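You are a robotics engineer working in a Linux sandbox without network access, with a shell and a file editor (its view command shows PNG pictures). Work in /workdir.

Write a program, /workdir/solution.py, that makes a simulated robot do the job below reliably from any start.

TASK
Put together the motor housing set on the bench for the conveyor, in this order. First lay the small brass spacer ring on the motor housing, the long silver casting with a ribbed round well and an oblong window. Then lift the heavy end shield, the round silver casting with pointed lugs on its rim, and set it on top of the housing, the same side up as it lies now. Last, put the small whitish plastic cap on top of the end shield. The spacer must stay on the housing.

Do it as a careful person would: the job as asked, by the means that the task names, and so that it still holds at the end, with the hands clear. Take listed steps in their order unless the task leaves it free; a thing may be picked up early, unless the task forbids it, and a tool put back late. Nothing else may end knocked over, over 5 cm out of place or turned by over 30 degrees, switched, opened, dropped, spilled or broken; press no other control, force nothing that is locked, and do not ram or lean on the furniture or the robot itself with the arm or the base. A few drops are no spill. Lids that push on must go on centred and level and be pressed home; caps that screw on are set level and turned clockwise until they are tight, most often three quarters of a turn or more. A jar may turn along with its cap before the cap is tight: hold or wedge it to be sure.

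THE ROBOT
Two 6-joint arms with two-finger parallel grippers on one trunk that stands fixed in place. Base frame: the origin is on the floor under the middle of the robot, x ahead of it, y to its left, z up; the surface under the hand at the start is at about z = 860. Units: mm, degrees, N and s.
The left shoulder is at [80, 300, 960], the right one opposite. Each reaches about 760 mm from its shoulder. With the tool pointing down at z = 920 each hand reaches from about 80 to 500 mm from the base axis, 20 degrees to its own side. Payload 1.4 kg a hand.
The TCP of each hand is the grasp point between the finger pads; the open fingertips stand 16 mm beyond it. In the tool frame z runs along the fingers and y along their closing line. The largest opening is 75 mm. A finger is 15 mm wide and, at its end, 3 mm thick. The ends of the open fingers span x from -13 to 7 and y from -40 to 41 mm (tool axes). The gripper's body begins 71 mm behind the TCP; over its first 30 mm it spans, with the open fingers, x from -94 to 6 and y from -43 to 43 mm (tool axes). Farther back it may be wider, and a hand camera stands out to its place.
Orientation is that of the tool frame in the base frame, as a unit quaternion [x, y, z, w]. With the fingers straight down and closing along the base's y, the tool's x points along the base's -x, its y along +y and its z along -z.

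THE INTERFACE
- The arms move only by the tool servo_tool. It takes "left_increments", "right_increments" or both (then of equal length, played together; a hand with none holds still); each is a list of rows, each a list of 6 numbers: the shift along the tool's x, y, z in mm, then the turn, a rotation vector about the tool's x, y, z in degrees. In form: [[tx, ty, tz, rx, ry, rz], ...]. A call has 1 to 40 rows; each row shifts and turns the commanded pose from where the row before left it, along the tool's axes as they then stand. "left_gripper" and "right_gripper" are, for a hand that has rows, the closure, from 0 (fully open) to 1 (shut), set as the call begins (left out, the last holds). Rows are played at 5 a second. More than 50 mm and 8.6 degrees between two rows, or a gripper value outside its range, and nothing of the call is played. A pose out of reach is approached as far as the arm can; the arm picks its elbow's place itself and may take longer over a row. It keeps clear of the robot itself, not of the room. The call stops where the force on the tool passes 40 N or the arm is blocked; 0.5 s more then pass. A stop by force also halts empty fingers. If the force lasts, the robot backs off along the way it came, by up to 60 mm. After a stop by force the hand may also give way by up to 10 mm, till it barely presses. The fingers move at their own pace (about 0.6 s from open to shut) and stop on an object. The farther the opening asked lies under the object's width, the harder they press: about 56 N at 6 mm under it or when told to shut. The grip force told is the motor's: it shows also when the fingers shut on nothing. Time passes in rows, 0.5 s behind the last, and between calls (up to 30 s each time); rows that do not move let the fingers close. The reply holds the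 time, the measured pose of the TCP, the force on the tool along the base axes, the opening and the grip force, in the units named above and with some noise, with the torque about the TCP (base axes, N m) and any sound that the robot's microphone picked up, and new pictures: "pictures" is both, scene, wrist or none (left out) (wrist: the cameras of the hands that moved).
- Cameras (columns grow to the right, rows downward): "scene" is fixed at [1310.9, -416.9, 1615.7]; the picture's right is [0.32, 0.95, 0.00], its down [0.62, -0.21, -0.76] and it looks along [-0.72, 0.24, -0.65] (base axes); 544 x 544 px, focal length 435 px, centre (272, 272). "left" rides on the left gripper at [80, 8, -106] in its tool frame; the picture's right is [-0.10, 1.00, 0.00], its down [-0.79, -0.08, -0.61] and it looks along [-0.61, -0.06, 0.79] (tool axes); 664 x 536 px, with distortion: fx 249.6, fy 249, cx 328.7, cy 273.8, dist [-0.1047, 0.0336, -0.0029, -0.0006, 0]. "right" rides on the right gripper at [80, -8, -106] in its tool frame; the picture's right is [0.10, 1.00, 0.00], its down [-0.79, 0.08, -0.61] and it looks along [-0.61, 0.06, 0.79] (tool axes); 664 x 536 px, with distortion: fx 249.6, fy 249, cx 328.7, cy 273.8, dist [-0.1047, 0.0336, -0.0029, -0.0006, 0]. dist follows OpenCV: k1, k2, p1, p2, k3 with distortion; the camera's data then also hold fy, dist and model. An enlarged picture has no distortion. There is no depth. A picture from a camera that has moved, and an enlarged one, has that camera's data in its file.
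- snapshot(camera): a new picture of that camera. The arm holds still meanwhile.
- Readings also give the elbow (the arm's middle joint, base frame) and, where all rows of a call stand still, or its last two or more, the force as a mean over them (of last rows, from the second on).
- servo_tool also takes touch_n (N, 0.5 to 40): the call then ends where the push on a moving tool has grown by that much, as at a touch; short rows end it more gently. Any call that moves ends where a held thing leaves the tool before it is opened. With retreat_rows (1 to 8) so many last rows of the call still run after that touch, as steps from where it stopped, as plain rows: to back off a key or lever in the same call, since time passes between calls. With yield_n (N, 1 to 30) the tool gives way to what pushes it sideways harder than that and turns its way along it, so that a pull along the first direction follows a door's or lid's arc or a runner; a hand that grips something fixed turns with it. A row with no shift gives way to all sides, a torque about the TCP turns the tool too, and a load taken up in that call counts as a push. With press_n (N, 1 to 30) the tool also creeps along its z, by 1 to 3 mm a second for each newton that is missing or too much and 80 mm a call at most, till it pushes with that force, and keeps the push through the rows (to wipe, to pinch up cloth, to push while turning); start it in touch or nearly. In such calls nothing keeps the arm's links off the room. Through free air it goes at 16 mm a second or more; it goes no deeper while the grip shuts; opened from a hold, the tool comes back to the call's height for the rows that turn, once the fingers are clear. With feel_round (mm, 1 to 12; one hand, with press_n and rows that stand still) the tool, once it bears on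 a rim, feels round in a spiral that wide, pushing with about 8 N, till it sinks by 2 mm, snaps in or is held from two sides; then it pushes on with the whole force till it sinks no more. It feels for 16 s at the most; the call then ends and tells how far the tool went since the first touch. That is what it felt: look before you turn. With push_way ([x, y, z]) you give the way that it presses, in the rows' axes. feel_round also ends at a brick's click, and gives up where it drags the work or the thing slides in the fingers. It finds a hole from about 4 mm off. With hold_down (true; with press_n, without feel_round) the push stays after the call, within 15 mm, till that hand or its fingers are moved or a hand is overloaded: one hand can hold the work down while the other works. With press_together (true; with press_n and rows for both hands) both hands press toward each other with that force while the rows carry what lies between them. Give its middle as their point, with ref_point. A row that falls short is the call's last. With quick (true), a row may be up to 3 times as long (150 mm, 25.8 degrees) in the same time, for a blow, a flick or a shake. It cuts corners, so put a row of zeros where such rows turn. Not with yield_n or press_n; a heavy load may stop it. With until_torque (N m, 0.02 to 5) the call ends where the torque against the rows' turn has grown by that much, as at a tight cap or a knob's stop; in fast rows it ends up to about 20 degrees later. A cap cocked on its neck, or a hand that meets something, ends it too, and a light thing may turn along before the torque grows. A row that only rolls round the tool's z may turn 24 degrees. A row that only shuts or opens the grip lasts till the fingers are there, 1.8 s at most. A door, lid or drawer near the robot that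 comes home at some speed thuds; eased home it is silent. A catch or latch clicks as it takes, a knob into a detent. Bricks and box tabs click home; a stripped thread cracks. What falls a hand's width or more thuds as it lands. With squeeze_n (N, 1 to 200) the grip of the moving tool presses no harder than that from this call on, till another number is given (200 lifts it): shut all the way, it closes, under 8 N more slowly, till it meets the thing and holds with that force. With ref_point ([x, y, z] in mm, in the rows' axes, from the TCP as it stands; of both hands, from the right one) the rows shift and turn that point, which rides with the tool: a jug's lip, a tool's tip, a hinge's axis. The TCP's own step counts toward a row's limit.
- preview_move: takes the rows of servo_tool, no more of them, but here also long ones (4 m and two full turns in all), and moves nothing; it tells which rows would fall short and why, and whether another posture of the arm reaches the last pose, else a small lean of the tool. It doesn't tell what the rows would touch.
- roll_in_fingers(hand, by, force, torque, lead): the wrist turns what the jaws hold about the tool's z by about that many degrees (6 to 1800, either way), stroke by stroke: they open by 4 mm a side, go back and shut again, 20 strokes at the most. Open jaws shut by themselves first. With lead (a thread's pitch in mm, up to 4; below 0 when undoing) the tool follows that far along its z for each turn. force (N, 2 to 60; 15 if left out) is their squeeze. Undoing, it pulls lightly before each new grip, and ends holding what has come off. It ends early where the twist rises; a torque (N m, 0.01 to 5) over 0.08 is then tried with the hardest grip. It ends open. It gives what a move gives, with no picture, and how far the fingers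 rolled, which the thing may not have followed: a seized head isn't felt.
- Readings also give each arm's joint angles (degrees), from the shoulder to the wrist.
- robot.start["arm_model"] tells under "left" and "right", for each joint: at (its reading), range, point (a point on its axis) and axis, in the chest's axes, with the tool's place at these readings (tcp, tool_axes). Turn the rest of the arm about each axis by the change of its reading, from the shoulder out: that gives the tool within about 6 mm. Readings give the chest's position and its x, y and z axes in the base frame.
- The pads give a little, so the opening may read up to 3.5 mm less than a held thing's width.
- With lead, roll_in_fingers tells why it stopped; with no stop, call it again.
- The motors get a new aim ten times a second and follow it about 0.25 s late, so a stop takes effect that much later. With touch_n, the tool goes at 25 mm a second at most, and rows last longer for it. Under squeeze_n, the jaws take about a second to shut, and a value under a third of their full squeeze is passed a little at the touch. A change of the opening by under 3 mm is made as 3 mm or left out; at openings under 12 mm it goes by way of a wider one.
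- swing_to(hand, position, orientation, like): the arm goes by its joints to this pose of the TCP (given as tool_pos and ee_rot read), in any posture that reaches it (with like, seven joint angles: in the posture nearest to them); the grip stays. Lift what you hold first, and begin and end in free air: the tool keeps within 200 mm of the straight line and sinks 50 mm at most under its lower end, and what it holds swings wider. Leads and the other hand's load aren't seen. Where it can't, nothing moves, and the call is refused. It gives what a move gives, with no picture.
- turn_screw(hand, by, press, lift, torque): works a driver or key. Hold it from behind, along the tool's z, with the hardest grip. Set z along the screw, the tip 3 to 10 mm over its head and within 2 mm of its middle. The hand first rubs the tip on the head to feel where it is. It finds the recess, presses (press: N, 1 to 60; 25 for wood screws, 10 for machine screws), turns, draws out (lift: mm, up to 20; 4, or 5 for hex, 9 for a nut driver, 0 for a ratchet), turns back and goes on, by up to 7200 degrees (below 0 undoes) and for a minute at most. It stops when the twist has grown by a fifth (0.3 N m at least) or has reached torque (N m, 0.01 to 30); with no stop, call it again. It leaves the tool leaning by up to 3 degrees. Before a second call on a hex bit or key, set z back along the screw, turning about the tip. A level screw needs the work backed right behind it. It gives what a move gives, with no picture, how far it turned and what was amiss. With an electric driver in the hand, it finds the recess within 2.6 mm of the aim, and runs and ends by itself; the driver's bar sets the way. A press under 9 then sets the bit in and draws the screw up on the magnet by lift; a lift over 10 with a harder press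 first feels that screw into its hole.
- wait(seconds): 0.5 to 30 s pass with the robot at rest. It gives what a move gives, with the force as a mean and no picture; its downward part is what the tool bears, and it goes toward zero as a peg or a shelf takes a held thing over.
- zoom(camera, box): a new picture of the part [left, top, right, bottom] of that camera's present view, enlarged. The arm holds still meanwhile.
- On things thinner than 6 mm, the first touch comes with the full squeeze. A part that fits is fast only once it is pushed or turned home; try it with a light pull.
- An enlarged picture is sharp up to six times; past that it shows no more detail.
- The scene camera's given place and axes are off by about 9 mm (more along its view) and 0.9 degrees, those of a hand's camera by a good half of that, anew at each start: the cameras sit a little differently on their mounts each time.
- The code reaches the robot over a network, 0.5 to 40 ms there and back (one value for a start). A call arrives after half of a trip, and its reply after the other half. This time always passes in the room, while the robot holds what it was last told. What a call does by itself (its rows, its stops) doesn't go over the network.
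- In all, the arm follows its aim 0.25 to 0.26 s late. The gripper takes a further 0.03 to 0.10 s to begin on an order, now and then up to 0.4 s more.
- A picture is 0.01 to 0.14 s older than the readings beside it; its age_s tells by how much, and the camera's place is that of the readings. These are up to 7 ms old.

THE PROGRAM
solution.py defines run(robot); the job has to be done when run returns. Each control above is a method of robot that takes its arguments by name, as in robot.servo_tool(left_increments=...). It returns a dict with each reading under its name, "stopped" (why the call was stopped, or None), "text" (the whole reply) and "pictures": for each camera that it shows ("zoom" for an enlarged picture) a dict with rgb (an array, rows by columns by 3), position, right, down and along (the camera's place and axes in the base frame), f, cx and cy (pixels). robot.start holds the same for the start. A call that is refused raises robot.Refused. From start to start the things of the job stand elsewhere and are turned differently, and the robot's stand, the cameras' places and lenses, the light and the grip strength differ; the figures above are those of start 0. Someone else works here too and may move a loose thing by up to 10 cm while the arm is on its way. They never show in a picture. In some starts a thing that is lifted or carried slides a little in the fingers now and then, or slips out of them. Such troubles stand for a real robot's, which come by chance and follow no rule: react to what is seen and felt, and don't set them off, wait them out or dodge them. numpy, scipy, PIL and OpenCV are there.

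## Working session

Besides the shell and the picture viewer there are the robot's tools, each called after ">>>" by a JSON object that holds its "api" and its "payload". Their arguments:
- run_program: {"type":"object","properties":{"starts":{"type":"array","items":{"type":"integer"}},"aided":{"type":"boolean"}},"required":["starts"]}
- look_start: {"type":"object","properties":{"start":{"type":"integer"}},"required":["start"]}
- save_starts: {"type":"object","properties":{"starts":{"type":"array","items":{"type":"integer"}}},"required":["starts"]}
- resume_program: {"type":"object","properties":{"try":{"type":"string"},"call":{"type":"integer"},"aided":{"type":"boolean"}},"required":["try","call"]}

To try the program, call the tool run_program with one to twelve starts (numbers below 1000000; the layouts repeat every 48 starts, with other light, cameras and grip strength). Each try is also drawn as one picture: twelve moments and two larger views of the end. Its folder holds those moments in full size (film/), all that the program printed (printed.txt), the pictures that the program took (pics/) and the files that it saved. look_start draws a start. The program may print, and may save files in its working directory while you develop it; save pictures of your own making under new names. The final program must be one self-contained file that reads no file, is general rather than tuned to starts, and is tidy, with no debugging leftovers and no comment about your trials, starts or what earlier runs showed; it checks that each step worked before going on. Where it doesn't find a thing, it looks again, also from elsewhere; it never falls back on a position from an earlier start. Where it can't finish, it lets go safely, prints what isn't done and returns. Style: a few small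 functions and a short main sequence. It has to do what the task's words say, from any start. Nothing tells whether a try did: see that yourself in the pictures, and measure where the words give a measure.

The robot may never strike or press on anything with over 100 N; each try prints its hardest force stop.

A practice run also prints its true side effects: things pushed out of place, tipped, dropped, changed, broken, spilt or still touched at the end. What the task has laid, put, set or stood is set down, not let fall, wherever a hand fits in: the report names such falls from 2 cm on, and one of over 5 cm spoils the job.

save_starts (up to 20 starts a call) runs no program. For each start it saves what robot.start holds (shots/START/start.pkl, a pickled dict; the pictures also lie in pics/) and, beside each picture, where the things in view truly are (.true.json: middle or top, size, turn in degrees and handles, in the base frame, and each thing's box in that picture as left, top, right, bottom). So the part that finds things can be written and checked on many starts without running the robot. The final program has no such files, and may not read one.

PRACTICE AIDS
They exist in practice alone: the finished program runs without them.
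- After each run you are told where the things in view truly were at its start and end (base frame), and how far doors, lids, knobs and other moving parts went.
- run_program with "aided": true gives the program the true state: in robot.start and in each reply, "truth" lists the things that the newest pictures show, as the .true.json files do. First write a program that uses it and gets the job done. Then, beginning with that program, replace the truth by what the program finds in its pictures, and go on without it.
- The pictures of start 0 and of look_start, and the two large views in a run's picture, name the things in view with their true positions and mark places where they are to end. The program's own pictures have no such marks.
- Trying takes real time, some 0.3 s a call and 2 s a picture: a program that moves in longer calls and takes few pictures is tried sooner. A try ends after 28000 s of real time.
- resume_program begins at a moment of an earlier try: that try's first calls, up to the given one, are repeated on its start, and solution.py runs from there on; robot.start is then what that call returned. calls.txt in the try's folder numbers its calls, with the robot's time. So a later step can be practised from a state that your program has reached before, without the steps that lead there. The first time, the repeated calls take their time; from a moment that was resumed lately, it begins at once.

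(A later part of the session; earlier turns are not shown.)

View /workdir/dev/v.png

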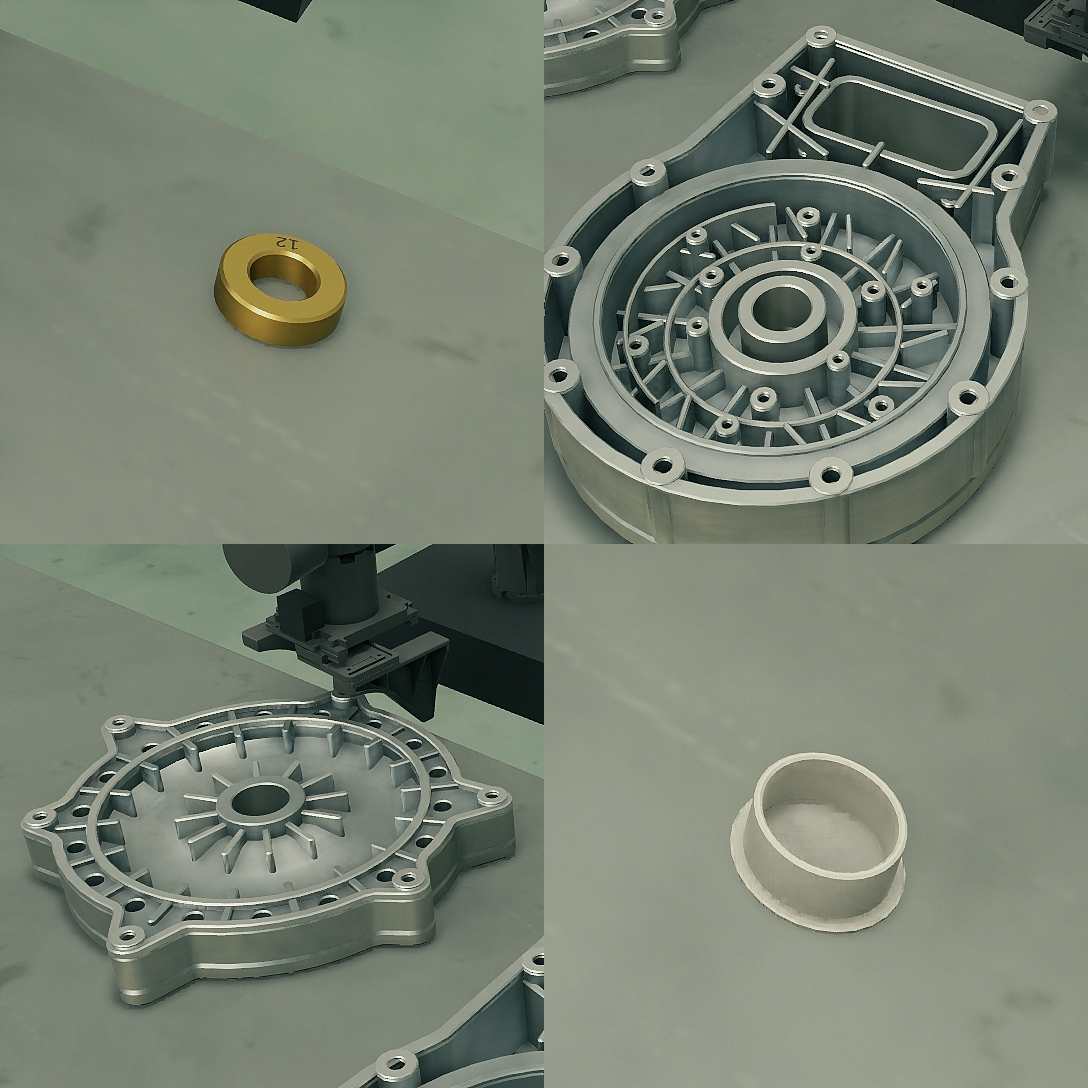

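```bash
cd /workdir; cat > dev/lib0.py <<'E'
import numpy as np, cv2, pickle
from scipy.spatial.transform import Rotation as Rot

BENCH = 860.0
AXIS = {"left": np.array([60.0, 300.0]), "right": np.array([60.0, -300.0])}
SH_OUT, SH_Z, UPPER, FORE, FORE_BEND, WRIST, HAND, CRANK = 20.0, 960.0, 264.0, 252.3, 13.76, 73.8, 166.6, 44.0
LO = np.array([-148, -88, 14, -88, -88, -118.0]); HI = np.array([148, 118, 175, 88, 88, 118.0])
DOWN = np.diag([-1.0, 1.0, -1.0])

def rot(axis, deg):
    return Rot.from_euler(axis, deg, degrees=True).as_matrix()
def frame(R, p):
    T = np.eye(4); T[:3, :3] = R; T[:3, 3] = p
    return T
def fk(side, q):
    az, a, b, c, w, r = q
    s = lambda d: np.array([np.sin(np.radians(d)), 0, np.cos(np.radians(d))])
    p = np.array([SH_OUT, 0, SH_Z]) + UPPER * s(a) + FORE * s(a + b - FORE_BEND) + WRIST * s(a + b + c)
    R = rot("y", a + b + c - 180) @ rot("x", w) @ DOWN @ rot("z", r)
    p = p + R @ [CRANK, 0, HAND]
    Z = rot("z", az)
    return frame(Z @ R, Z @ p + [*AXIS[side], 0])
def ik(side, T, margin=0):
    p = T[:3, 3] - T[:3, :3] @ [CRANK, 0, HAND] - [*AXIS[side], SH_Z]
    az = np.degrees(np.arctan2(p[1], p[0]))
    R = rot("z", -az) @ T[:3, :3]
    w = np.degrees(np.arcsin(R[1, 2])); pitch = np.arctan2(R[0, 2], R[2, 2]) % (2*np.pi)
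    x, z = np.hypot(p[0], p[1]) - SH_OUT - WRIST * np.sin(pitch), p[2] - WRIST * np.cos(pitch)
    d = np.hypot(x, z); pitch = np.degrees(pitch)
    cb = (d * d - UPPER**2 - FORE**2) / (2 * UPPER * FORE)
    if abs(cb) > 1: return None
    b = np.arccos(cb)
    a = np.degrees(np.arctan2(x, z) - np.arctan2(FORE * np.sin(b), UPPER + FORE * cb))
    b = np.degrees(b) + FORE_BEND
    M = (rot("y", pitch - 180) @ rot("x", w) @ DOWN).T @ R
    q = np.array([az, a, b, pitch - a - b, w, np.degrees(np.arctan2(M[1, 0], M[0, 0]))])
    return q if np.all(q > LO + margin) and np.all(q < HI - margin) else None
def bearing(side, p):
    return np.degrees(np.arctan2(p[1] - AXIS[side][1], p[0] - AXIS[side][0]))
def pose(side, p, tilt, roll=0, az=None):
    az = bearing(side, p) if az is None else az
    return frame(rot("z", az) @ rot("y", -tilt) @ DOWN @ rot("z", roll), p)
def line(A, B, mm=25, deg=6):
    rv = Rot.from_matrix(B[:3, :3] @ A[:3, :3].T).as_rotvec(); d = B[:3, 3] - A[:3, 3]
    n = max(1, int(np.ceil(max(np.linalg.norm(d) / mm, np.degrees(np.linalg.norm(rv)) / deg))))
    return [frame(Rot.from_rotvec(rv * k / n).as_matrix() @ A[:3, :3], A[:3, 3] + d * k / n) for k in range(1, n + 1)]
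def gap(A, B):
    return np.linalg.norm(A[:3, 3] - B[:3, 3]), np.degrees(Rot.from_matrix(A[:3, :3].T @ B[:3, :3]).magnitude())

class Arm:
    def __init__(s, robot, side):
        s.robot, s.side = robot, side
        s.read(robot.start); s.cmd = s.T.copy(); s.verbose = True
    def read(s, r):
        s.r = r
        s.T = frame(Rot.from_quat(r[s.side + "_ee_rot"]).as_matrix(), r[s.side + "_tool_pos"])
        s.F = np.array(r[s.side + "_contact_force"]); s.width = r[s.side + "_grip_width"]
    def play(s, path, grip=None, **kw):
        for i in range(0, len(path), 40):
            rows = []
            for T in path[i:i + 40]:
                D = np.linalg.inv(s.cmd) @ T; s.cmd = T
                rows.append([*map(float, D[:3, 3]), *map(float, Rot.from_matrix(D[:3, :3]).as_rotvec(degrees=True))])
            a = {s.side + "_increments": rows, **kw}
            if grip is not None: a[s.side + "_gripper"] = grip
            r = s.robot.servo_tool(**a); s.read(r)
            odd = [k + ": " + str(v) for k, v in r.items() if "reach" in k or "sound" in k or "heard" in k]
            if s.verbose:
                print(f"t={r['time']} {s.side} cmd {s.cmd[:3,3].round(1)} lag {(s.T[:3,3]-s.cmd[:3,3]).round(1)} rot {Rot.from_matrix(s.T[:3,:3]@s.cmd[:3,:3].T).as_rotvec(degrees=True).round(1)} F {s.F} M {r[s.side+'_ft_torque']} w {s.width} g {r[s.side+'_grip_force']}", r["stopped"] or "", *odd)
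            if r["stopped"] or any("reach" in k for k in r):
                s.cmd = s.T.copy(); return False
        return True
    def to(s, G, mm=25, deg=6, **kw):
        return s.play(line(s.cmd, G, mm, deg), **kw)
    def shift(s, d, mm=10, **kw):
        G = s.cmd.copy(); G[:3, 3] += d
        return s.to(G, mm, **kw)
    def swing(s, G, mm=35, deg=7, **kw):
        a, b = ik(s.side, s.cmd), ik(s.side, G)
        assert b is not None, "unreachable"
        if a is None: return s.to(G, **kw)
        P = [fk(s.side, a + (b - a) * k / 50) for k in range(51)]
        g = np.array([gap(x, y) for x, y in zip(P, P[1:])]).max(0) * 50
        n = max(1, int(np.ceil(max(g[0] / mm, g[1] / deg))))
        return s.play([fk(s.side, a + (b - a) * k / n) for k in range(1, n + 1)], **kw)
    def trim(s, G, n=3, tol=1.0):
        for _ in range(n):
            e = gap(s.T, G)
            if e[0] < tol and e[1] < 1: break
            C = frame(G[:3, :3] @ s.T[:3, :3].T @ s.cmd[:3, :3], s.cmd[:3, 3] + G[:3, 3] - s.T[:3, 3])
            s.to(C, 10, 3)
    def grip(s, v, n=5, **kw):
        return s.play([s.cmd] * n, grip=v, **kw)
def thing(r, name):
    for t in r["truth"]:
        if name in t["name"]: return t
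def proj(p, P):
    d = np.array(P) - p["position"]
    return np.stack([p["cx"] + p["f"] * (d @ p["right"]) / (d @ p["along"]), p["cy"] + p["f"] * (d @ p["down"]) / (d @ p["along"])], -1)
def scene_zoom(robot, P, half):
    p = robot.start["pictures"]["scene"] if "scene" in robot.start["pictures"] else robot.snapshot(camera="scene")["pictures"]["scene"]
    u, v = proj(p, P); h = max(45, half * p["f"] / np.linalg.norm(np.array(P) - p["position"]))
    u, v = np.clip([u, v], h, 544 - h)
    return robot.zoom(camera="scene", box=[int(u - h), int(v - h), int(u - h) + int(2 * h), int(v - h) + int(2 * h)])["pictures"]["zoom"]
E
cat > dev/reach.py <<'E'
exec(open('dev/lib0.py').read())
import json
d=pickle.load(open('shots/11/start.pkl','rb'))
for side in('left','right'):
    T=frame(Rot.from_quat(d[side+'_ee_rot']).as_matrix(),d[side+'_tool_pos']);q=ik(side,T);print(q.round(1),d[side+'_joint angles'],gap(fk(side,q),T))
for z in (872,905,985,1005,1060):
    print(z,[(t,max([r for r in range(200,800,2) if ik('left',pose('left',[60+r,300,z],t)) is not None] or [0])) for t in (0,10,20,30,35,40,45,50,60)])
L=[]
for s in range(48):
    t={a['name'].split()[-1]:a for a in json.load(open(f'shots/{s}/pics/000_scene.true.json'))['things']}
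    h=t['housing'];w=np.array(h['centre'][:2])+43*np.array([np.cos(np.radians(h['yaw'])),np.sin(np.radians(h['yaw']))])
    D=lambda p:'%3d/%3d'%tuple(np.linalg.norm(np.array(p[:2])-AXIS[k]) for k in('left','right'))
    print(s,'spacer',D(t['spacer']['centre']),'cap',D(t['cap']['centre']),'shield',D(t['shield']['centre']),'well',D(w),w.round().astype(int),'y',int(h['yaw']),'cap-well %d sp-well %d sh-well %d'%tuple(np.linalg.norm(t[k]['centre'][:2]-w) for k in('cap','spacer','shield')))
E
python3 dev/reach.py
```

```text
[38.8 27.7 91.2 60.4  0.3 38.7] [-38.8, 27.7, 0.0, 91.2, 60.4, 90.4, -38.7] (np.float64(2.3437142008433856e-13), np.float64(3.254255627685299e-14))
[ 0.2 26.8 93.3 60.1 -0.3 -0.1] [0.2, 26.8, 0.0, 93.3, 60.1, 90.3, -0.1] (np.float64(3.595093471822542e-13), np.float64(2.1513788857401294e-14))
872 [(0, 466), (10, 510), (20, 552), (30, 598), (35, 620), (40, 640), (45, 662), (50, 682), (60, 716)]
905 [(0, 450), (10, 498), (20, 542), (30, 586), (35, 610), (40, 632), (45, 654), (50, 674), (60, 712)]
985 [(0, 376), (10, 448), (20, 502), (30, 550), (35, 574), (40, 598), (45, 622), (50, 646), (60, 688)]
1005 [(0, 344), (10, 428), (20, 490), (30, 538), (35, 562), (40, 588), (45, 612), (50, 636), (60, 680)]
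1060 [(0, 0), (10, 334), (20, 436), (30, 498), (35, 524), (40, 550), (45, 578), (50, 604), (60, 652)]
0 spacer 381/641 cap 606/845 shield 901/536 well 617/597 [588 -20] y 0 cap-well 319 sp-well 287 sh-well 418
1 spacer 402/696 cap 572/876 shield 763/443 well 612/686 [632  80] y 0 cap-well 288 sp-well 255 sh-well 422
2 spacer 477/683 cap 587/811 shield 939/528 well 672/575 [ 600 -100] y 0 cap-well 364 sp-well 307 sh-well 406
3 spacer 491/622 cap 649/813 shield 850/459 well 651/588 [600 -65] y 0 cap-well 283 sp-well 204 sh-well 375
4 spacer 425/548 cap 549/785 shield 880/455 well 626/532 [550 -91] y 0 cap-well 358 sp-well 222 sh-well 388
5 spacer 336/578 cap 572/718 shield 954/514 well 648/497 [ 532 -144] y 1 cap-well 312 sp-well 363 sh-well 395
6 spacer 495/576 cap 678/769 shield 959/570 well 663/528 [ 562 -134] y -4 cap-well 285 sp-well 215 sh-well 363
7 spacer 455/557 cap 561/737 shield 940/547 well 739/610 [ 651 -145] y 5 cap-well 337 sp-well 298 sh-well 351
8 spacer 293/546 cap 421/708 shield 803/458 well 574/622 [576  49] y 175 cap-well 241 sp-well 281 sh-well 416
9 spacer 402/464 cap 603/650 shield 932/504 well 668/489 [ 533 -173] y -178 cap-well 234 sp-well 271 sh-well 340
10 spacer 557/867 cap 605/838 shield 790/493 well 610/666 [621  59] y 177 cap-well 226 sp-well 308 sh-well 383
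11 spacer 367/732 cap 620/932 shield 847/531 well 599/721 [636 134] y -1 cap-well 271 sp-well 290 sh-well 499
12 spacer 427/639 cap 549/813 shield 891/511 well 658/584 [600 -77] y 0 cap-well 377 sp-well 293 sh-well 371
13 spacer 478/764 cap 556/813 shield 792/455 well 548/629 [562  80] y 0 cap-well 220 sp-well 217 sh-well 432
14 spacer 484/818 cap 550/791 shield 713/416 well 644/712 [665  77] y -180 cap-well 199 sp-well 312 sh-well 403
15 spacer 424/576 cap 540/708 shield 897/428 well 681/527 [ 567 -156] y -176 cap-well 330 sp-well 307 sh-well 388
16 spacer 424/587 cap 637/734 shield 904/513 well 607/484 [ 507 -112] y 8 cap-well 275 sp-well 255 sh-well 352
17 spacer 378/715 cap 601/941 shield 739/447 well 626/745 [665 136] y 177 cap-well 301 sp-well 284 sh-well 453
18 spacer 496/836 cap 594/837 shield 817/491 well 609/647 [611  39] y 173 cap-well 255 sp-well 344 sh-well 400
19 spacer 368/853 cap 573/1001 shield 643/446 well 629/831 [688 246] y 8 cap-well 337 sp-well 400 sh-well 468
20 spacer 448/814 cap 543/755 shield 865/513 well 644/669 [644  27] y -178 cap-well 207 sp-well 385 sh-well 439
21 spacer 519/681 cap 576/800 shield 925/577 well 632/604 [600 -29] y 0 cap-well 288 sp-well 194 sh-well 407
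22 spacer 457/633 cap 593/650 shield 972/590 well 693/564 [ 600 -135] y 0 cap-well 194 sp-well 312 sh-well 363
23 spacer 298/639 cap 538/829 shield 688/400 well 610/715 [642 117] y -177 cap-well 218 sp-well 321 sh-well 419
24 spacer 337/794 cap 576/963 shield 676/438 well 646/747 [680 118] y -176 cap-well 386 sp-well 439 sh-well 388
25 spacer 538/635 cap 526/693 shield 952/554 well 632/515 [ 540 -112] y -176 cap-well 283 sp-well 206 sh-well 388
26 spacer 465/760 cap 664/821 shield 893/564 well 621/558 [565 -62] y -5 cap-well 297 sp-well 365 sh-well 342
27 spacer 498/738 cap 593/816 shield 876/484 well 698/636 [653 -70] y -175 cap-well 332 sp-well 331 sh-well 396
28 spacer 381/692 cap 614/874 shield 764/461 well 525/604 [535  75] y -3 cap-well 283 sp-well 223 sh-well 385
29 spacer 436/416 cap 605/706 shield 919/502 well 749/630 [ 669 -138] y -1 cap-well 251 sp-well 330 sh-well 384
30 spacer 448/806 cap 573/878 shield 734/385 well 614/702 [640  97] y 2 cap-well 272 sp-well 309 sh-well 464
31 spacer 414/571 cap 600/809 shield 931/537 well 662/561 [ 586 -103] y -175 cap-well 356 sp-well 275 sh-well 379
32 spacer 455/640 cap 516/732 shield 886/462 well 561/480 [482 -70] y 0 cap-well 308 sp-well 239 sh-well 406
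33 spacer 402/680 cap 691/870 shield 904/611 well 630/645 [623  16] y 14 cap-well 250 sp-well 285 sh-well 389
34 spacer 399/678 cap 548/782 shield 817/465 well 622/602 [594 -20] y 0 cap-well 279 sp-well 304 sh-well 363
35 spacer 454/470 cap 657/727 shield 989/569 well 749/579 [ 629 -188] y -3 cap-well 273 sp-well 295 sh-well 360
36 spacer 385/792 cap 703/936 shield 780/567 well 639/725 [667  98] y -180 cap-well 240 sp-well 382 sh-well 339
37 spacer 428/498 cap 676/787 shield 970/560 well 731/550 [ 600 -193] y 0 cap-well 347 sp-well 311 sh-well 331
38 spacer 366/667 cap 649/903 shield 808/537 well 587/620 [584  33] y -5 cap-well 321 sp-well 276 sh-well 338
39 spacer 438/610 cap 657/860 shield 945/611 well 676/602 [620 -79] y -1 cap-well 349 sp-well 273 sh-well 356
40 spacer 355/695 cap 561/814 shield 824/495 well 622/658 [625  39] y 178 cap-well 251 sp-well 333 sh-well 406
41 spacer 416/685 cap 579/779 shield 875/504 well 567/546 [529 -20] y 0 cap-well 268 sp-well 272 sh-well 406
42 spacer 405/750 cap 700/931 shield 768/503 well 635/738 [669 118] y -178 cap-well 216 sp-well 296 sh-well 413
43 spacer 439/658 cap 507/783 shield 855/513 well 552/530 [511 -20] y 0 cap-well 322 sp-well 222 sh-well 374
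44 spacer 585/684 cap 601/786 shield 887/457 well 717/589 [ 627 -139] y -4 cap-well 355 sp-well 244 sh-well 373
45 spacer 445/727 cap 606/860 shield 828/492 well 527/560 [513  31] y 178 cap-well 319 sp-well 244 sh-well 402
46 spacer 458/747 cap 638/799 shield 814/441 well 610/589 [579 -21] y -177 cap-well 240 sp-well 318 sh-well 379
47 spacer 332/642 cap 555/789 shield 885/481 well 535/474 [464 -51] y 177 cap-well 347 sp-well 311 sh-well 412
```

```bash
cd /workdir; cat > dev/e1.py <<'E'
def run(robot):
    L,R=Arm(robot,'left'),Arm(robot,'right')
    s=robot.start
    h=thing(s,'housing');w=np.array(h['centre'])+43*np.array([np.cos(np.radians(h['yaw'])),np.sin(np.radians(h['yaw'])),0])
    sh=np.array(thing(s,'shield')['centre'])
    for A in (L,R):
        A.shift([0,0,1010-A.cmd[2,3]],30)
        A.swing(pose(A.side,[300,AXIS[A.side][1],1220],45))
    robot.snapshot(camera='left');robot.snapshot(camera='right');robot.snapshot(camera='scene')
    scene_zoom(robot,h['centre'],210);scene_zoom(robot,w+[0,0,20],70)
    scene_zoom(robot,sh,180);scene_zoom(robot,sh+[0,0,20],70)
    for A,P in((R,sh+[0,0,24]),(L,w+[0,0,30])):
        b=np.radians(bearing(A.side,P));u=np.array([np.cos(b),np.sin(b),0]);d=np.linalg.norm(P[:2]-AXIS[A.side])
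        for back,up,t in((80,200,35),(30,100,40)):
            G=pose(A.side,P-u*max(back,d-520)+[0,0,up],t)
            A.swing(G);A.trim(G,2)
            robot.snapshot(camera=A.side)
            robot.zoom(camera=A.side,box=[200,40,460,250])
        scene_zoom(robot,A.T[:3,3],200)
        A.swing(pose(A.side,[300,AXIS[A.side][1],1220],45))
E
cat dev/lib0.py dev/e1.py > solution.py
```

```text
(no output)
```

>>> {"api": "run_program", "payload": {"starts": [13,14,7,21], "aided": true}}

```text
start 13: the program crashed; ended at 16 s after 22 calls; force stops 0; side effects: none; picture: runs/007_start13/film.png
truly, at the start (base frame, mm): twelve millimetre brass spacer middle [538.0, 296.0, 866.0], turned 79.0 degrees; motor housing middle [519.0, 80.0, 899.0], turned 0.0 degrees; end shield middle [513.0, -350.0, 884.0], turned -144.0 degrees; blanking cap middle [616.0, 294.0, 870.0], turned -120.0 degrees; kitchen scale middle [740.0, 650.0, 869.0], turned -90.0 degrees
truly, at the end (base frame, mm): twelve millimetre brass spacer middle [538.0, 296.0, 866.0], turned 79.0 degrees; motor housing middle [519.0, 80.0, 899.0], turned 0.0 degrees; end shield middle [513.0, -350.0, 884.0], turned -144.0 degrees; blanking cap middle [616.0, 294.0, 870.0], turned -120.0 degrees
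truly, parts that move: gauge plunger slides from 0 (shut) to 35 (open) mm: -0 at the start, -0 to -0 on the way, -0 at the end
t=1.6 left cmd [ 332.1  530.4 1010. ] lag [-0.6 -1.4 -3.2] rot [-0.  -0.1  0.1] F [ 0.8 -0.1 -1.1] M [0.02, -0.05, 0.05] w 75.1 g 0.1 
t=4.9 left cmd [ 300.  300. 1220.] lag [-0.8  0.  -2.7] rot [-0.3  1.  -0.2] F [ 0.1  1.4 -2.1] M [0.02, 0.1, -0.01] w 75.1 g 0.1 
t=6.4 right cmd [ 299.9 -245.2 1010. ] lag [ 0.8 -0.4 -3.6] rot [-0.1  0.6 -0.1] F [-1.5 -0.6 -2.2] M [-0.04, -0.01, 0.02] w 75.1 g 0.0 
t=8.3 right cmd [ 300. -300. 1220.] lag [ 2.9  0.8 -2.5] rot [0.1 0.3 0. ] F [-1.1 -0.3 -5.4] M [0.03, -0.09, 0.0] w 75.1 g 0.0 
t=10.2 right cmd [ 433.5 -341.2 1108. ] lag [-1.6  0.5  3.2] rot [ 0.  -0.2  0.1] F [1.7 0.  2.8] M [-0.02, 0.06, 0.0] w 75.1 g 0.1 
t=10.9 right cmd [ 435.1 -341.7 1104.8] lag [-1.4  0.9  3.9] rot [-0.  -0.4 -0. ] F [-0.3  0.8  0.7] M [-0.01, 0.04, -0.02] w 75.1 g 0.1 
t=12.3 right cmd [ 483.2 -346.7 1008. ] lag [-0.3 -0.3  5.2] rot [-0.  -0.3 -0.1] F [1.9 0.6 2.1] M [0.01, 0.09, 0.03] w 75.1 g 0.1 
t=13.0 right cmd [ 483.5 -346.4 1002.8] lag [-1.1 -0.1  3.7] rot [-0.1 -0.5  0. ] F [ 0.2 -1.9  2. ] M [0.03, 0.08, 0.04] w 75.1 g 0.0 
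t=13.8 right cmd [ 484.2 -346.6 1004.3] lag [-1.7  0.   1.9] rot [-0.1 -0.5  0.1] F [-3.3 -0.3 -1.4] M [0.03, -0.06, 0.01] w 75.1 g 0.1 
t=16.2 right cmd [ 300. -300. 1220.] lag [ 2.4 -1.9 -1. ] rot [ 0.1  0.3 -0.5] F [ 0.6 -1.9  3.9] M [0.01, -0.06, 0.03] w 75.1 g 0.0 
Traceback (most recent call last):
  File "solution.py", line 120, in run
    A.swing(G);A.trim(G,2)
    ~~~~~~~^^^
  File "solution.py", line 80, in swing
    assert b is not None, "unreachable"
           ^^^^^^^^^^^^^
AssertionError: unreachable

start 14: the program crashed; ended at 17 s after 23 calls; force stops 0; side effects: none; picture: runs/007_start14/film.png
truly, at the start (base frame, mm): twelve millimetre brass spacer middle [540.0, 363.0, 866.0], turned -109.0 degrees; motor housing middle [708.0, 77.0, 899.0], turned -180.0 degrees; end shield middle [476.0, -280.0, 884.0], turned 87.0 degrees; blanking cap middle [610.0, 269.0, 870.0], turned 151.0 degrees; steel pinion middle [690.0, -550.0, 871.0], turned -90.0 degrees
truly, at the end (base frame, mm): twelve millimetre brass spacer middle [540.0, 363.0, 866.0], turned -109.0 degrees; motor housing middle [708.0, 77.0, 899.0], turned -180.0 degrees; end shield middle [476.0, -280.0, 884.0], turned 87.0 degrees; blanking cap middle [610.0, 269.0, 870.0], turned 151.0 degrees
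truly, parts that move: gauge plunger slides from 0 (shut) to 35 (open) mm: -0 at the start, -0 to -0 on the way, -0 at the end
t=1.6 left cmd [ 316.6  547.4 1010. ] lag [-2.2 -2.4 -2. ] rot [-0.1  0.2  0.1] F [-4.7 -3.8 -2.2] M [0.05, -0.04, 0.01] w 74.9 g 0.0 
t=4.7 left cmd [ 300.  300. 1220.] lag [-2.   1.3 -4.7] rot [ 0.1  0.7 -0.5] F [-0.8  2.  -5. ] M [-0.03, -0.07, -0.09] w 74.9 g 0.0 
t=6.3 right cmd [ 290.7 -375.5 1010. ] lag [-2.6  0.5 -5.2] rot [-0.   0.5  0. ] F [-3.3  2.2 -3.4] M [0.0, -0.07, -0.02] w 74.9 g 0.1 
t=8.4 right cmd [ 300. -300. 1220.] lag [ 0.2  0.9 -4. ] rot [ 0.1 -0.   0.3] F [ 0.1 -2.2 -2. ] M [-0.04, -0.01, 0.04] w 74.9 g 0.0 
t=10.3 right cmd [ 396.1 -283.8 1108. ] lag [-2.9 -2.8  1.9] rot [-0.  -0.5 -0.7] F [ 1.4 -0.4  3. ] M [0.01, 0.11, -0.02] w 74.9 g 0.1 
t=11.1 right cmd [ 399.  -281.1 1106.1] lag [-2.2 -2.9 -1.4] rot [-0.1  0.1 -0.6] F [-1.2 -0.6 -1.7] M [-0.02, 0.02, -0.01] w 74.9 g 0.1 
t=11.8 right cmd [ 398.3 -280.9 1109.4] lag [-1.3 -0.8 -3.3] rot [-0.2  0.5 -0. ] F [ 2.5 -1.3  1.6] M [0.03, 0.06, 0.1] w 74.9 g 0.1 
t=13.3 right cmd [ 446.  -281.4 1008. ] lag [0.6 0.7 3.2] rot [ 0.1 -0.5 -0. ] F [-0.2  0.2  2.1] M [-0.03, 0.1, -0.06] w 74.9 g 0.1 
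t=14.1 right cmd [ 445.5 -282.2 1004.8] lag [-0.2  1.8  2.4] rot [ 0.1 -0.5  0. ] F [0.4 0.4 0.5] M [0.04, -0.04, -0.03] w 74.9 g 0.0 
t=14.8 right cmd [ 446.2 -283.2 1005.6] lag [-0.8  2.   1.8] rot [ 0.  -0.5  0. ] F [-1.9  1.2  0.3] M [0.07, 0.01, -0.05] w 74.9 g 0.0 
t=17.1 right cmd [ 300. -300. 1220.] lag [ 3.2 -0.1 -2.6] rot [-0.1  0.1  0.2] F [-1.8  1.9 -6.4] M [0.01, -0.14, 0.0] w 74.9 g 0.1 
Traceback (most recent call last):
  File "solution.py", line 120, in run
    A.swing(G);A.trim(G,2)
    ~~~~~~~^^^
  File "solution.py", line 80, in swing
    assert b is not None, "unreachable"
           ^^^^^^^^^^^^^
AssertionError: unreachable

start 7: the program crashed; ended at 18 s after 23 calls; force stops 0; side effects: none; picture: runs/007_start7/film.png
truly, at the start (base frame, mm): twelve millimetre brass spacer middle [462.0, 86.0, 866.0], turned -89.0 degrees; motor housing middle [608.0, -149.0, 899.0], turned 5.0 degrees; end shield middle [574.0, -488.0, 884.0], turned -90.0 degrees; blanking cap middle [611.0, 190.0, 870.0], turned -105.0 degrees; kitchen scale tare button middle [654.0, 545.0, 879.0], slid to -0.0 (shut 0.0, open 2.0); ball bearing middle [828.0, 190.0, 872.0], turned -90.0 degrees
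truly, at the end (base frame, mm): twelve millimetre brass spacer middle [462.0, 86.0, 866.0], turned -89.0 degrees; motor housing middle [608.0, -149.0, 899.0], turned 5.0 degrees; end shield middle [574.0, -488.0, 884.0], turned -90.0 degrees; blanking cap middle [611.0, 190.0, 870.0], turned -105.0 degrees
truly, parts that move: kitchen scale tare button slides from 0 (shut) to 2 (open) mm: -0 at the start, -0 to -0 on the way, -0 at the end; gauge plunger slides from 0 (shut) to 35 (open) mm: -0 at the start, -0 to -0 on the way, -0 at the end
t=1.6 left cmd [ 397.   302.6 1010. ] lag [-2.  -0.2 -0.7] rot [ 0.1 -0.3 -0. ] F [-5.2  0.4 -2.1] M [0.01, -0.04, -0.01] w 74.9 g 0.0 
t=4.1 left cmd [ 300.  300. 1220.] lag [ 3.  -0.1  0.3] rot [0.3 0.2 0.2] F [ 1.4  1.4 -2.1] M [0.0, -0.04, -0.05] w 74.9 g 0.1 
t=5.7 right cmd [ 305.1 -300.  1010. ] lag [-1.1 -1.4 -3.8] rot [ 0.1  0.6 -0.1] F [-1.1  1.7 -2.4] M [0.01, -0.05, -0.07] w 74.9 g 0.0 
t=7.6 right cmd [ 300. -300. 1220.] lag [ 1.9 -0.9 -3. ] rot [0.2 0.2 0.2] F [-1.9  1.  -6.6] M [0.0, -0.08, 0.02] w 74.9 g 0.1 
t=10.6 right cmd [ 498.9 -460.5 1108. ] lag [-3.9  0.2 -1.2] rot [ 0.2  0.7 -0.3] F [ 0.1  1.4 -1. ] M [0.0, 0.08, -0.05] w 74.9 g 0.0 
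t=11.3 right cmd [ 502.7 -460.7 1109.2] lag [-2.7  0.7  0. ] rot [ 0.2  0.2 -0.2] F [-6.6  2.4 -6.2] M [0.04, 0.04, -0.05] w 74.9 g 0.1 
t=12.2 right cmd [ 501.6 -461.3 1108. ] lag [ 0.2 -0.1 -1.4] rot [ 0.2  0.  -0.2] F [ 7.6 -1.8  6.2] M [0.06, 0.09, 0.0] w 74.9 g 0.0 
t=13.6 right cmd [ 545.8 -477.7 1008. ] lag [ 1.6 -0.7 -5.6] rot [0.4 0.8 0.2] F [ 9.1 -2.9  3.4] M [0.05, 0.06, 0.02] w 74.9 g 0.0 
t=14.3 right cmd [ 544.3 -477.  1013.6] lag [-0.2 -0.8 -5.4] rot [0.3 0.6 0.2] F [ 5.4 -1.7  2.4] M [0.04, 0.04, 0.05] w 74.9 g 0.1 
t=15.1 right cmd [ 546.  -476.9 1013.4] lag [-1.6 -0.6 -5.3] rot [0.3 0.5 0.2] F [0.7 0.1 0.2] M [-0.01, 0.01, 0.05] w 74.9 g 0.0 
t=18.2 right cmd [ 300. -300. 1220.] lag [ 3.5 -2.  -1.9] rot [0.  0.2 0. ] F [ 0.1 -2.3 -4.2] M [-0.03, -0.15, 0.07] w 74.9 g 0.0 
Traceback (most recent call last):
  File "solution.py", line 120, in run
    A.swing(G);A.trim(G,2)
    ~~~~~~~^^^
  File "solution.py", line 80, in swing
    assert b is not None, "unreachable"
           ^^^^^^^^^^^^^
AssertionError: unreachable

start 21: the program crashed; ended at 8 s after 11 calls; force stops 0; side effects: none; picture: runs/007_start21/film.png
truly, at the start (base frame, mm): twelve millimetre brass spacer middle [561.0, 162.0, 866.0], turned -6.0 degrees; motor housing middle [557.0, -29.0, 899.0], turned 0.0 degrees; end shield middle [621.0, -436.0, 884.0], turned 71.0 degrees; blanking cap middle [635.0, 257.0, 870.0], turned -98.0 degrees; kitchen scale tare button middle [654.0, 545.0, 879.0], slid to -0.0 (shut 0.0, open 2.0); ball bearing middle [828.0, 319.0, 872.0], turned -90.0 degrees; ball bearing middle [828.0, 224.0, 872.0], turned -70.0 degrees
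truly, at the end (base frame, mm): twelve millimetre brass spacer middle [561.0, 162.0, 866.0], turned -6.0 degrees; motor housing middle [557.0, -29.0, 899.0], turned 0.0 degrees; end shield middle [621.0, -436.0, 884.0], turned 71.0 degrees; blanking cap middle [635.0, 257.0, 870.0], turned -98.0 degrees
truly, parts that move: kitchen scale tare button slides from 0 (shut) to 2 (open) mm: -0 at the start, -0 to -0 on the way, -0 at the end
t=1.6 left cmd [ 397.6  299.6 1010. ] lag [-1.9  0.3 -2.3] rot [0.1 0.3 0. ] F [-6.7 -1.1 -3.4] M [0.01, -0.05, 0.02] w 74.9 g 0.1 
t=4.1 left cmd [ 300.  300. 1220.] lag [ 1.9 -0.4 -1.5] rot [-0.1  0.3 -0. ] F [-0.9  1.4 -6.7] M [0.0, -0.09, -0.11] w 74.9 g 0.1 
t=5.6 right cmd [ 399.5 -300.7 1010. ] lag [ 0.1 -0.9  0.7] rot [ 0.  -0.9 -0.2] F [-8.3  0.3 -4.8] M [0.01, -0.15, -0.06] w 74.9 g 0.1 
t=7.7 right cmd [ 300. -300. 1220.] lag [-1.5 -1.5  1.1] rot [ 0.  -0.  -0.1] F [-0.6  0.8 -3.9] M [-0.04, -0.05, 0.0] w 74.9 g 0.1 
Traceback (most recent call last):
  File "solution.py", line 120, in run
    A.swing(G);A.trim(G,2)
    ~~~~~~~^^^
  File "solution.py", line 80, in swing
    assert b is not None, "unreachable"
           ^^^^^^^^^^^^^
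AssertionError: unreachable
```

```bash
cd /workdir; cat > dev/mont.py <<'E'
#!/usr/bin/env python3
import sys,cv2,numpy as np,os
# usage: mont.py cols height files...
cols=int(sys.argv[1]);H=int(sys.argv[2]);ims=[]
for f in sys.argv[3:]:
    a=cv2.imread(f);a=cv2.resize(a,(int(a.shape[1]*H/a.shape[0]),H),interpolation=cv2.INTER_AREA)
    cv2.putText(a,f.split('/')[1][-8:]+' '+os.path.basename(f)[:-4],(4,14),0,.45,(0,0,255),1);ims.append(a)
W=max(a.shape[1] for a in ims);ims=[np.pad(a,((0,0),(0,W-a.shape[1]),(0,0))) for a in ims]
while len(ims)%cols:ims.append(ims[0]*0)
cv2.imwrite('/workdir/dev/v.png',np.vstack([np.hstack(ims[i:i+cols]) for i in range(0,len(ims),cols)]))
E
ls runs/007_start14/pics/*.png | xargs -n1 basename | tr '\n' ' '; python3 dev/mont.py 3 480 $(ls runs/007_start14/pics/*.png | tail -n +4)
```

```text
000_left.png 000_right.png 000_scene.png 006_left.png 007_right.png 008_scene.png 009_zoom.png 010_zoom.png 011_zoom.png 012_zoom.png 016_right.png 017_zoom.png 022_right.png 023_zoom.png 024_zoom.png 
```

View /workdir/dev/v.png

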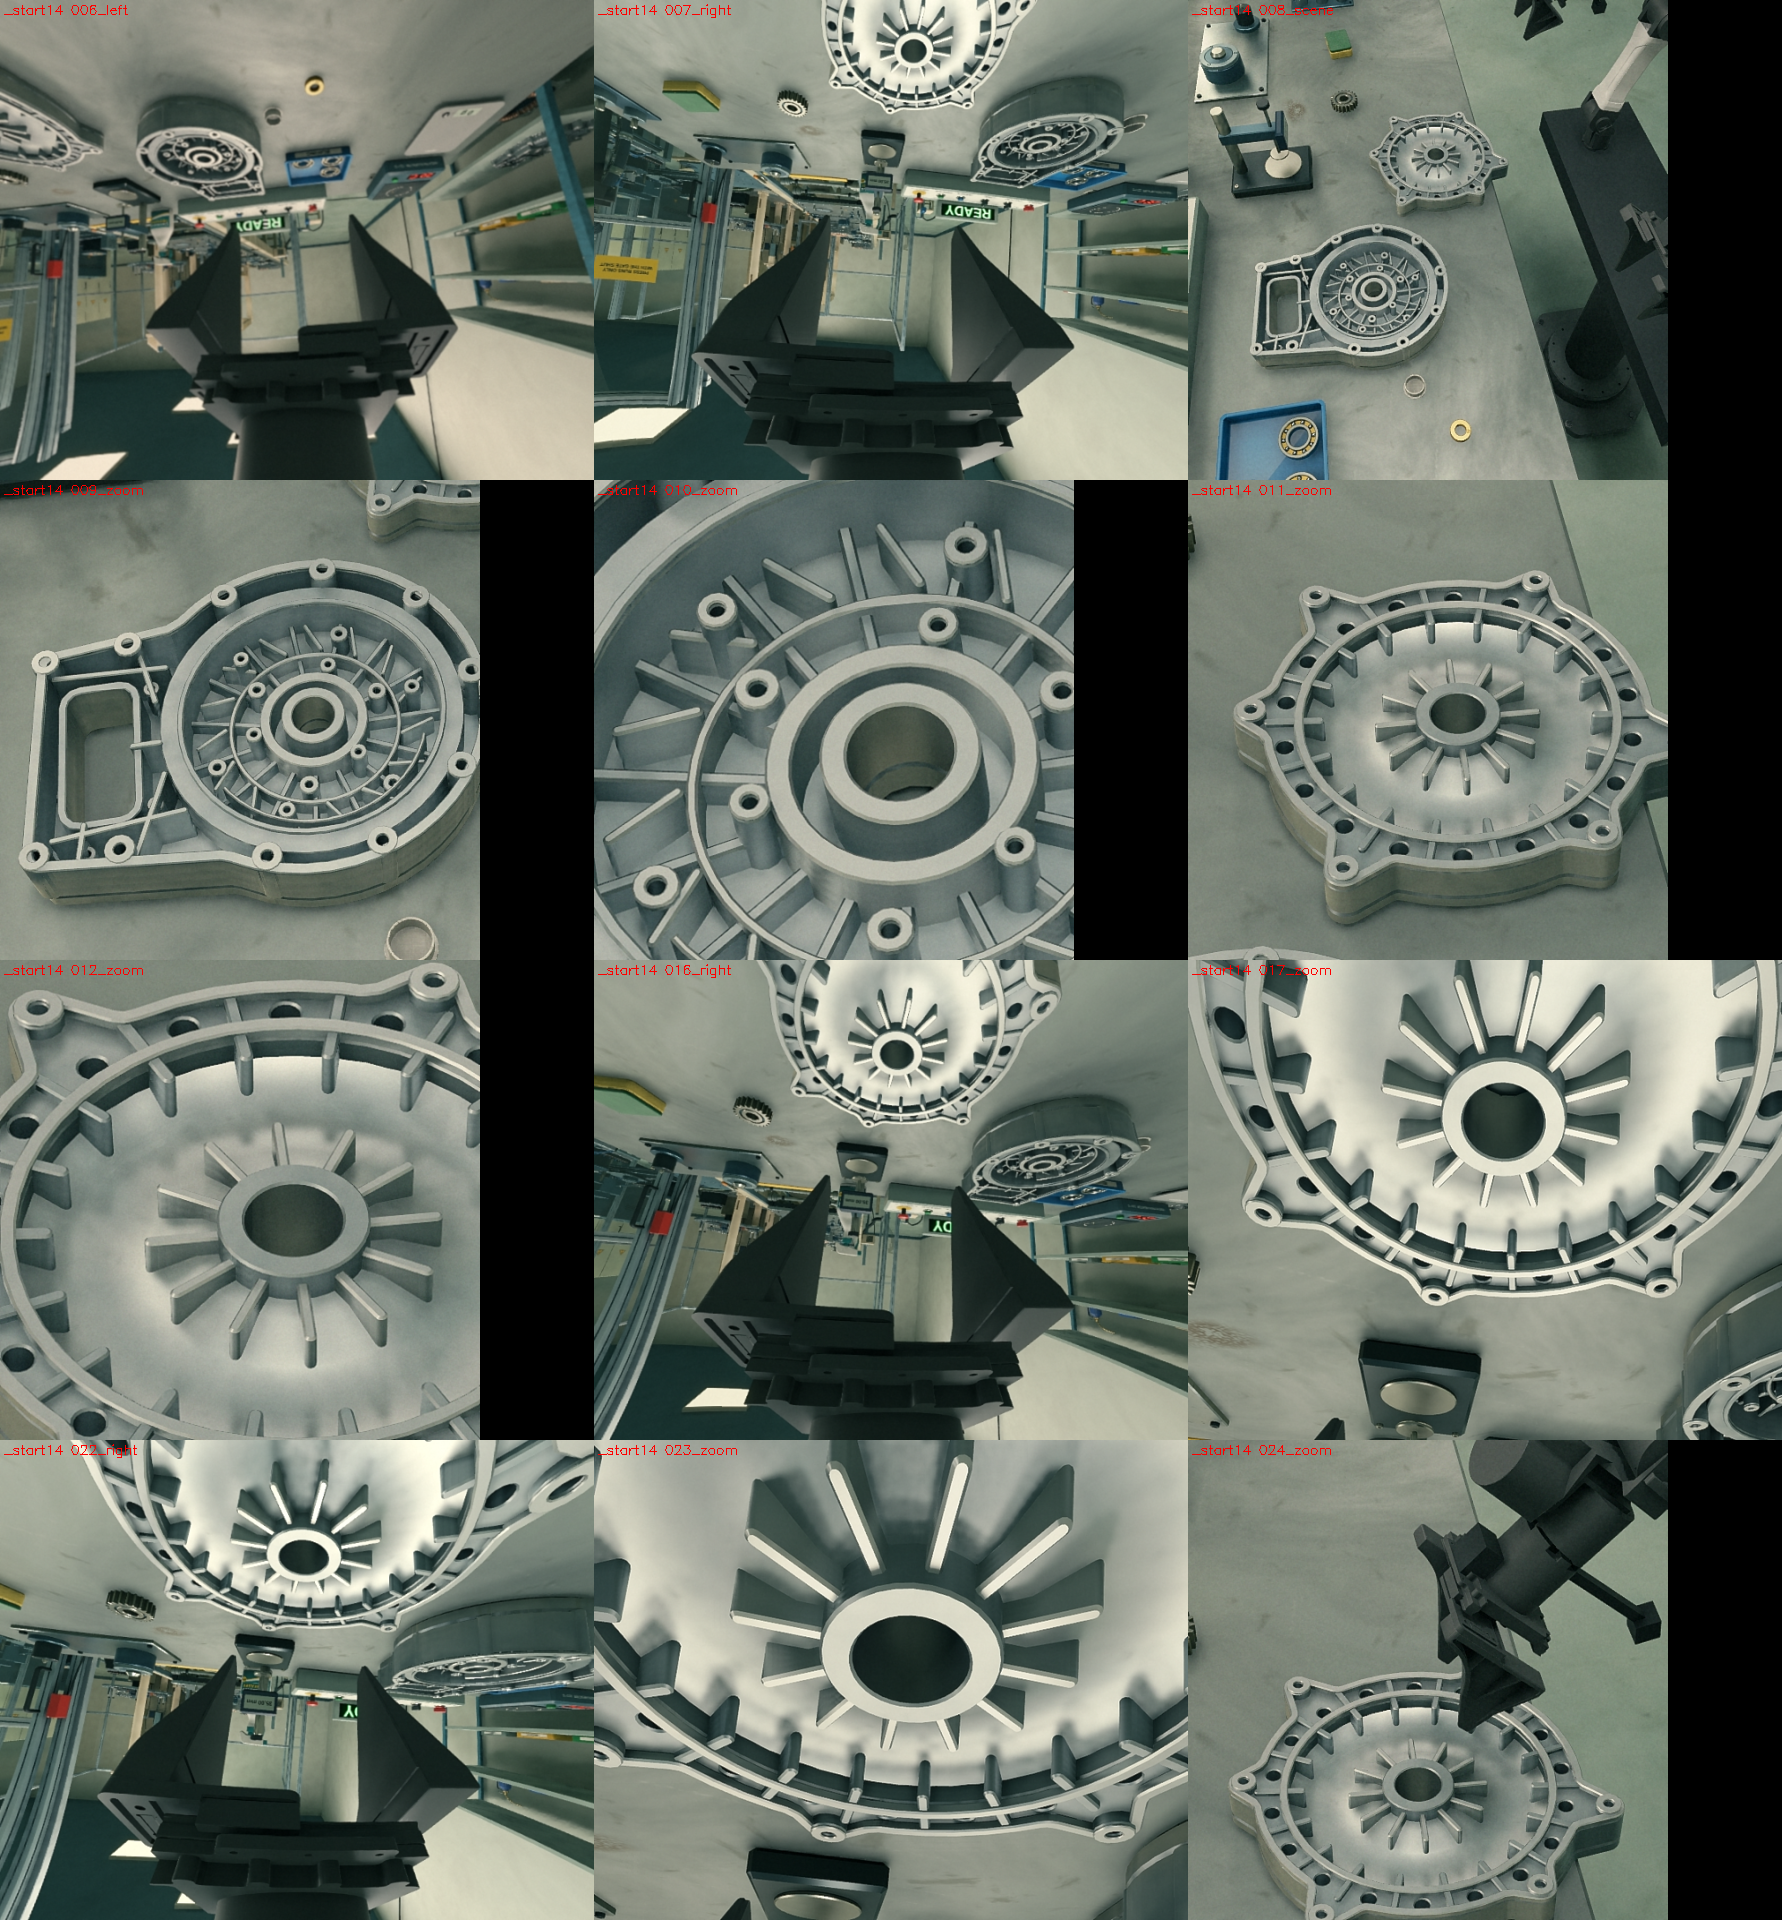

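```bash
cd /workdir; cat > dev/util.py <<'E'
import json,cv2,numpy as np,glob,pickle
from scipy.ndimage import map_coordinates,gaussian_filter
def load(f):
    p=json.load(open(f[:-4]+'.json'));p={k:(np.array(v) if isinstance(v,list) else v) for k,v in p.items()}
    p['rgb']=cv2.imread(f)[:,:,::-1].copy();return p
def truth(s):
    return {a['name'].split()[-1]:a for a in json.load(open(f'/workdir/shots/{s%48}/pics/000_scene.true.json'))['things']}
def proj(p, P):
    d = np.array(P) - p["position"]
    return np.stack([p["cx"] + p["f"] * (d @ p["right"]) / (d @ p["along"]), p["cy"] + p["f"] * (d @ p["down"]) / (d @ p["along"])], -1)
def back(p,uv,z):
    d=p['along']+(uv[0]-p['cx'])/p['f']*p['right']+(uv[1]-p['cy'])/p['f']*p['down']
    return p['position']+d*(z-p['position'][2])/d[2]
def well(h): return np.array(h['centre'][:2])+43*np.array([np.cos(np.radians(h['yaw'])),np.sin(np.radians(h['yaw']))])
E
cat > dev/rz.py <<'E'
import sys;sys.path.insert(0,'dev')
from util import *
from scipy.optimize import minimize
def rzmap(p,g,c,rs,zs,n=180):
    a=np.arange(n)*2*np.pi/n
    P=np.zeros((len(zs),len(rs),n,3));P[...,0]=c[0]+rs[None,:,None]*np.cos(a);P[...,1]=c[1]+rs[None,:,None]*np.sin(a);P[...,2]=zs[:,None,None]
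    uv=proj(p,P).astype(np.float32)
    v=cv2.remap(g,uv[...,0].reshape(-1,n)-.5,uv[...,1].reshape(-1,n)-.5,cv2.INTER_LINEAR,borderMode=cv2.BORDER_REPLICATE).reshape(len(zs),len(rs),n)
    d=np.diff(v,axis=1)/(rs[1]-rs[0])
    return np.tanh(d/15).mean(2)
out={}
for name,top,files in(('shield',908,[(14,'011'),(13,None),(7,None),(21,None)]),('housing',938,[(14,'009'),(13,None),(7,None),(21,None)])):
    for s,_ in files:
        zf=sorted(glob.glob(f'runs/007_start{s}/pics/*zoom.png'))
        t=truth(s)[name];c=np.array(t['centre'][:2]) if name=='shield' else well(t)
        for k,rmax in((0,150),(1,70)):
            p=load(zf[k+(2 if name=='shield' else 0)]);g=gaussian_filter(p['rgb'].astype(np.float32).mean(2),.7)
            if k==0:
                rs=np.arange(10,150,1.);zs=np.array([top-8.,top-4,top])
                best=max(((np.sum(rzmap(p,g,c+[dx,dy],rs,zs,60)**4),dx,dy) for dx in range(-36,37,2) for dy in range(-36,37,2)))
                c=c+best[1:]
            rs=np.arange(8,rmax,.5);zs=np.arange(top-30,top+12,1.)
            r=minimize(lambda x:-np.sum(rzmap(p,g,c+x,rs,zs,90)**4),[0,0],method='Nelder-Mead',options=dict(initial_simplex=[[0,0],[1,0],[0,1]],xatol=.05,fatol=1e-2));c=c+r.x
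            rs=np.arange(8,rmax,.2);zs=np.arange(top-30,top+12,.25)
            M=rzmap(p,g,c,rs,zs)
            from scipy.ndimage import maximum_filter
            pk=[]
            for sg in(1,-1):
                m=sg*M;w=np.argwhere((m==maximum_filter(m,(17,9)))&(m>.5))
                pk+=[(round(rs[j]+.1,1),round(zs[i]-top,1),round(M[i,j],2)) for i,j in w]
            print(name,s,k,(c-(t['centre'][:2] if name=='shield' else well(t))).round(1),' '.join('(%g %g %.2f)'%x for x in sorted(pk)))
E
python3 dev/rz.py
```

```text
Traceback (most recent call last):
  File "/workdir/dev/rz.py", line 25, in <module>
    M=rzmap(p,g,c,rs,zs)
  File "/workdir/dev/rz.py", line 8, in rzmap
    v=cv2.remap(g,uv[...,0].reshape(-1,n)-.5,uv[...,1].reshape(-1,n)-.5,cv2.INTER_LINEAR,borderMode=cv2.BORDER_REPLICATE).reshape(len(zs),len(rs),n)
      ~~~~~~~~~^^^^^^^^^^^^^^^^^^^^^^^^^^^^^^^^^^^^^^^^^^^^^^^^^^^^^^^^^^^^^^^^^^^^^^^^^^^^^^^^^^^^^^^^^^^^^^^^^^^^^^^^^^
cv2.error: OpenCV(4.12.0) /io/opencv/modules/imgproc/src/imgwarp.cpp:1713: error: (-215:Assertion failed) dst.cols < SHRT_MAX && dst.rows < SHRT_MAX && src.cols < SHRT_MAX && src.rows < SHRT_MAX in function 'remap'
```

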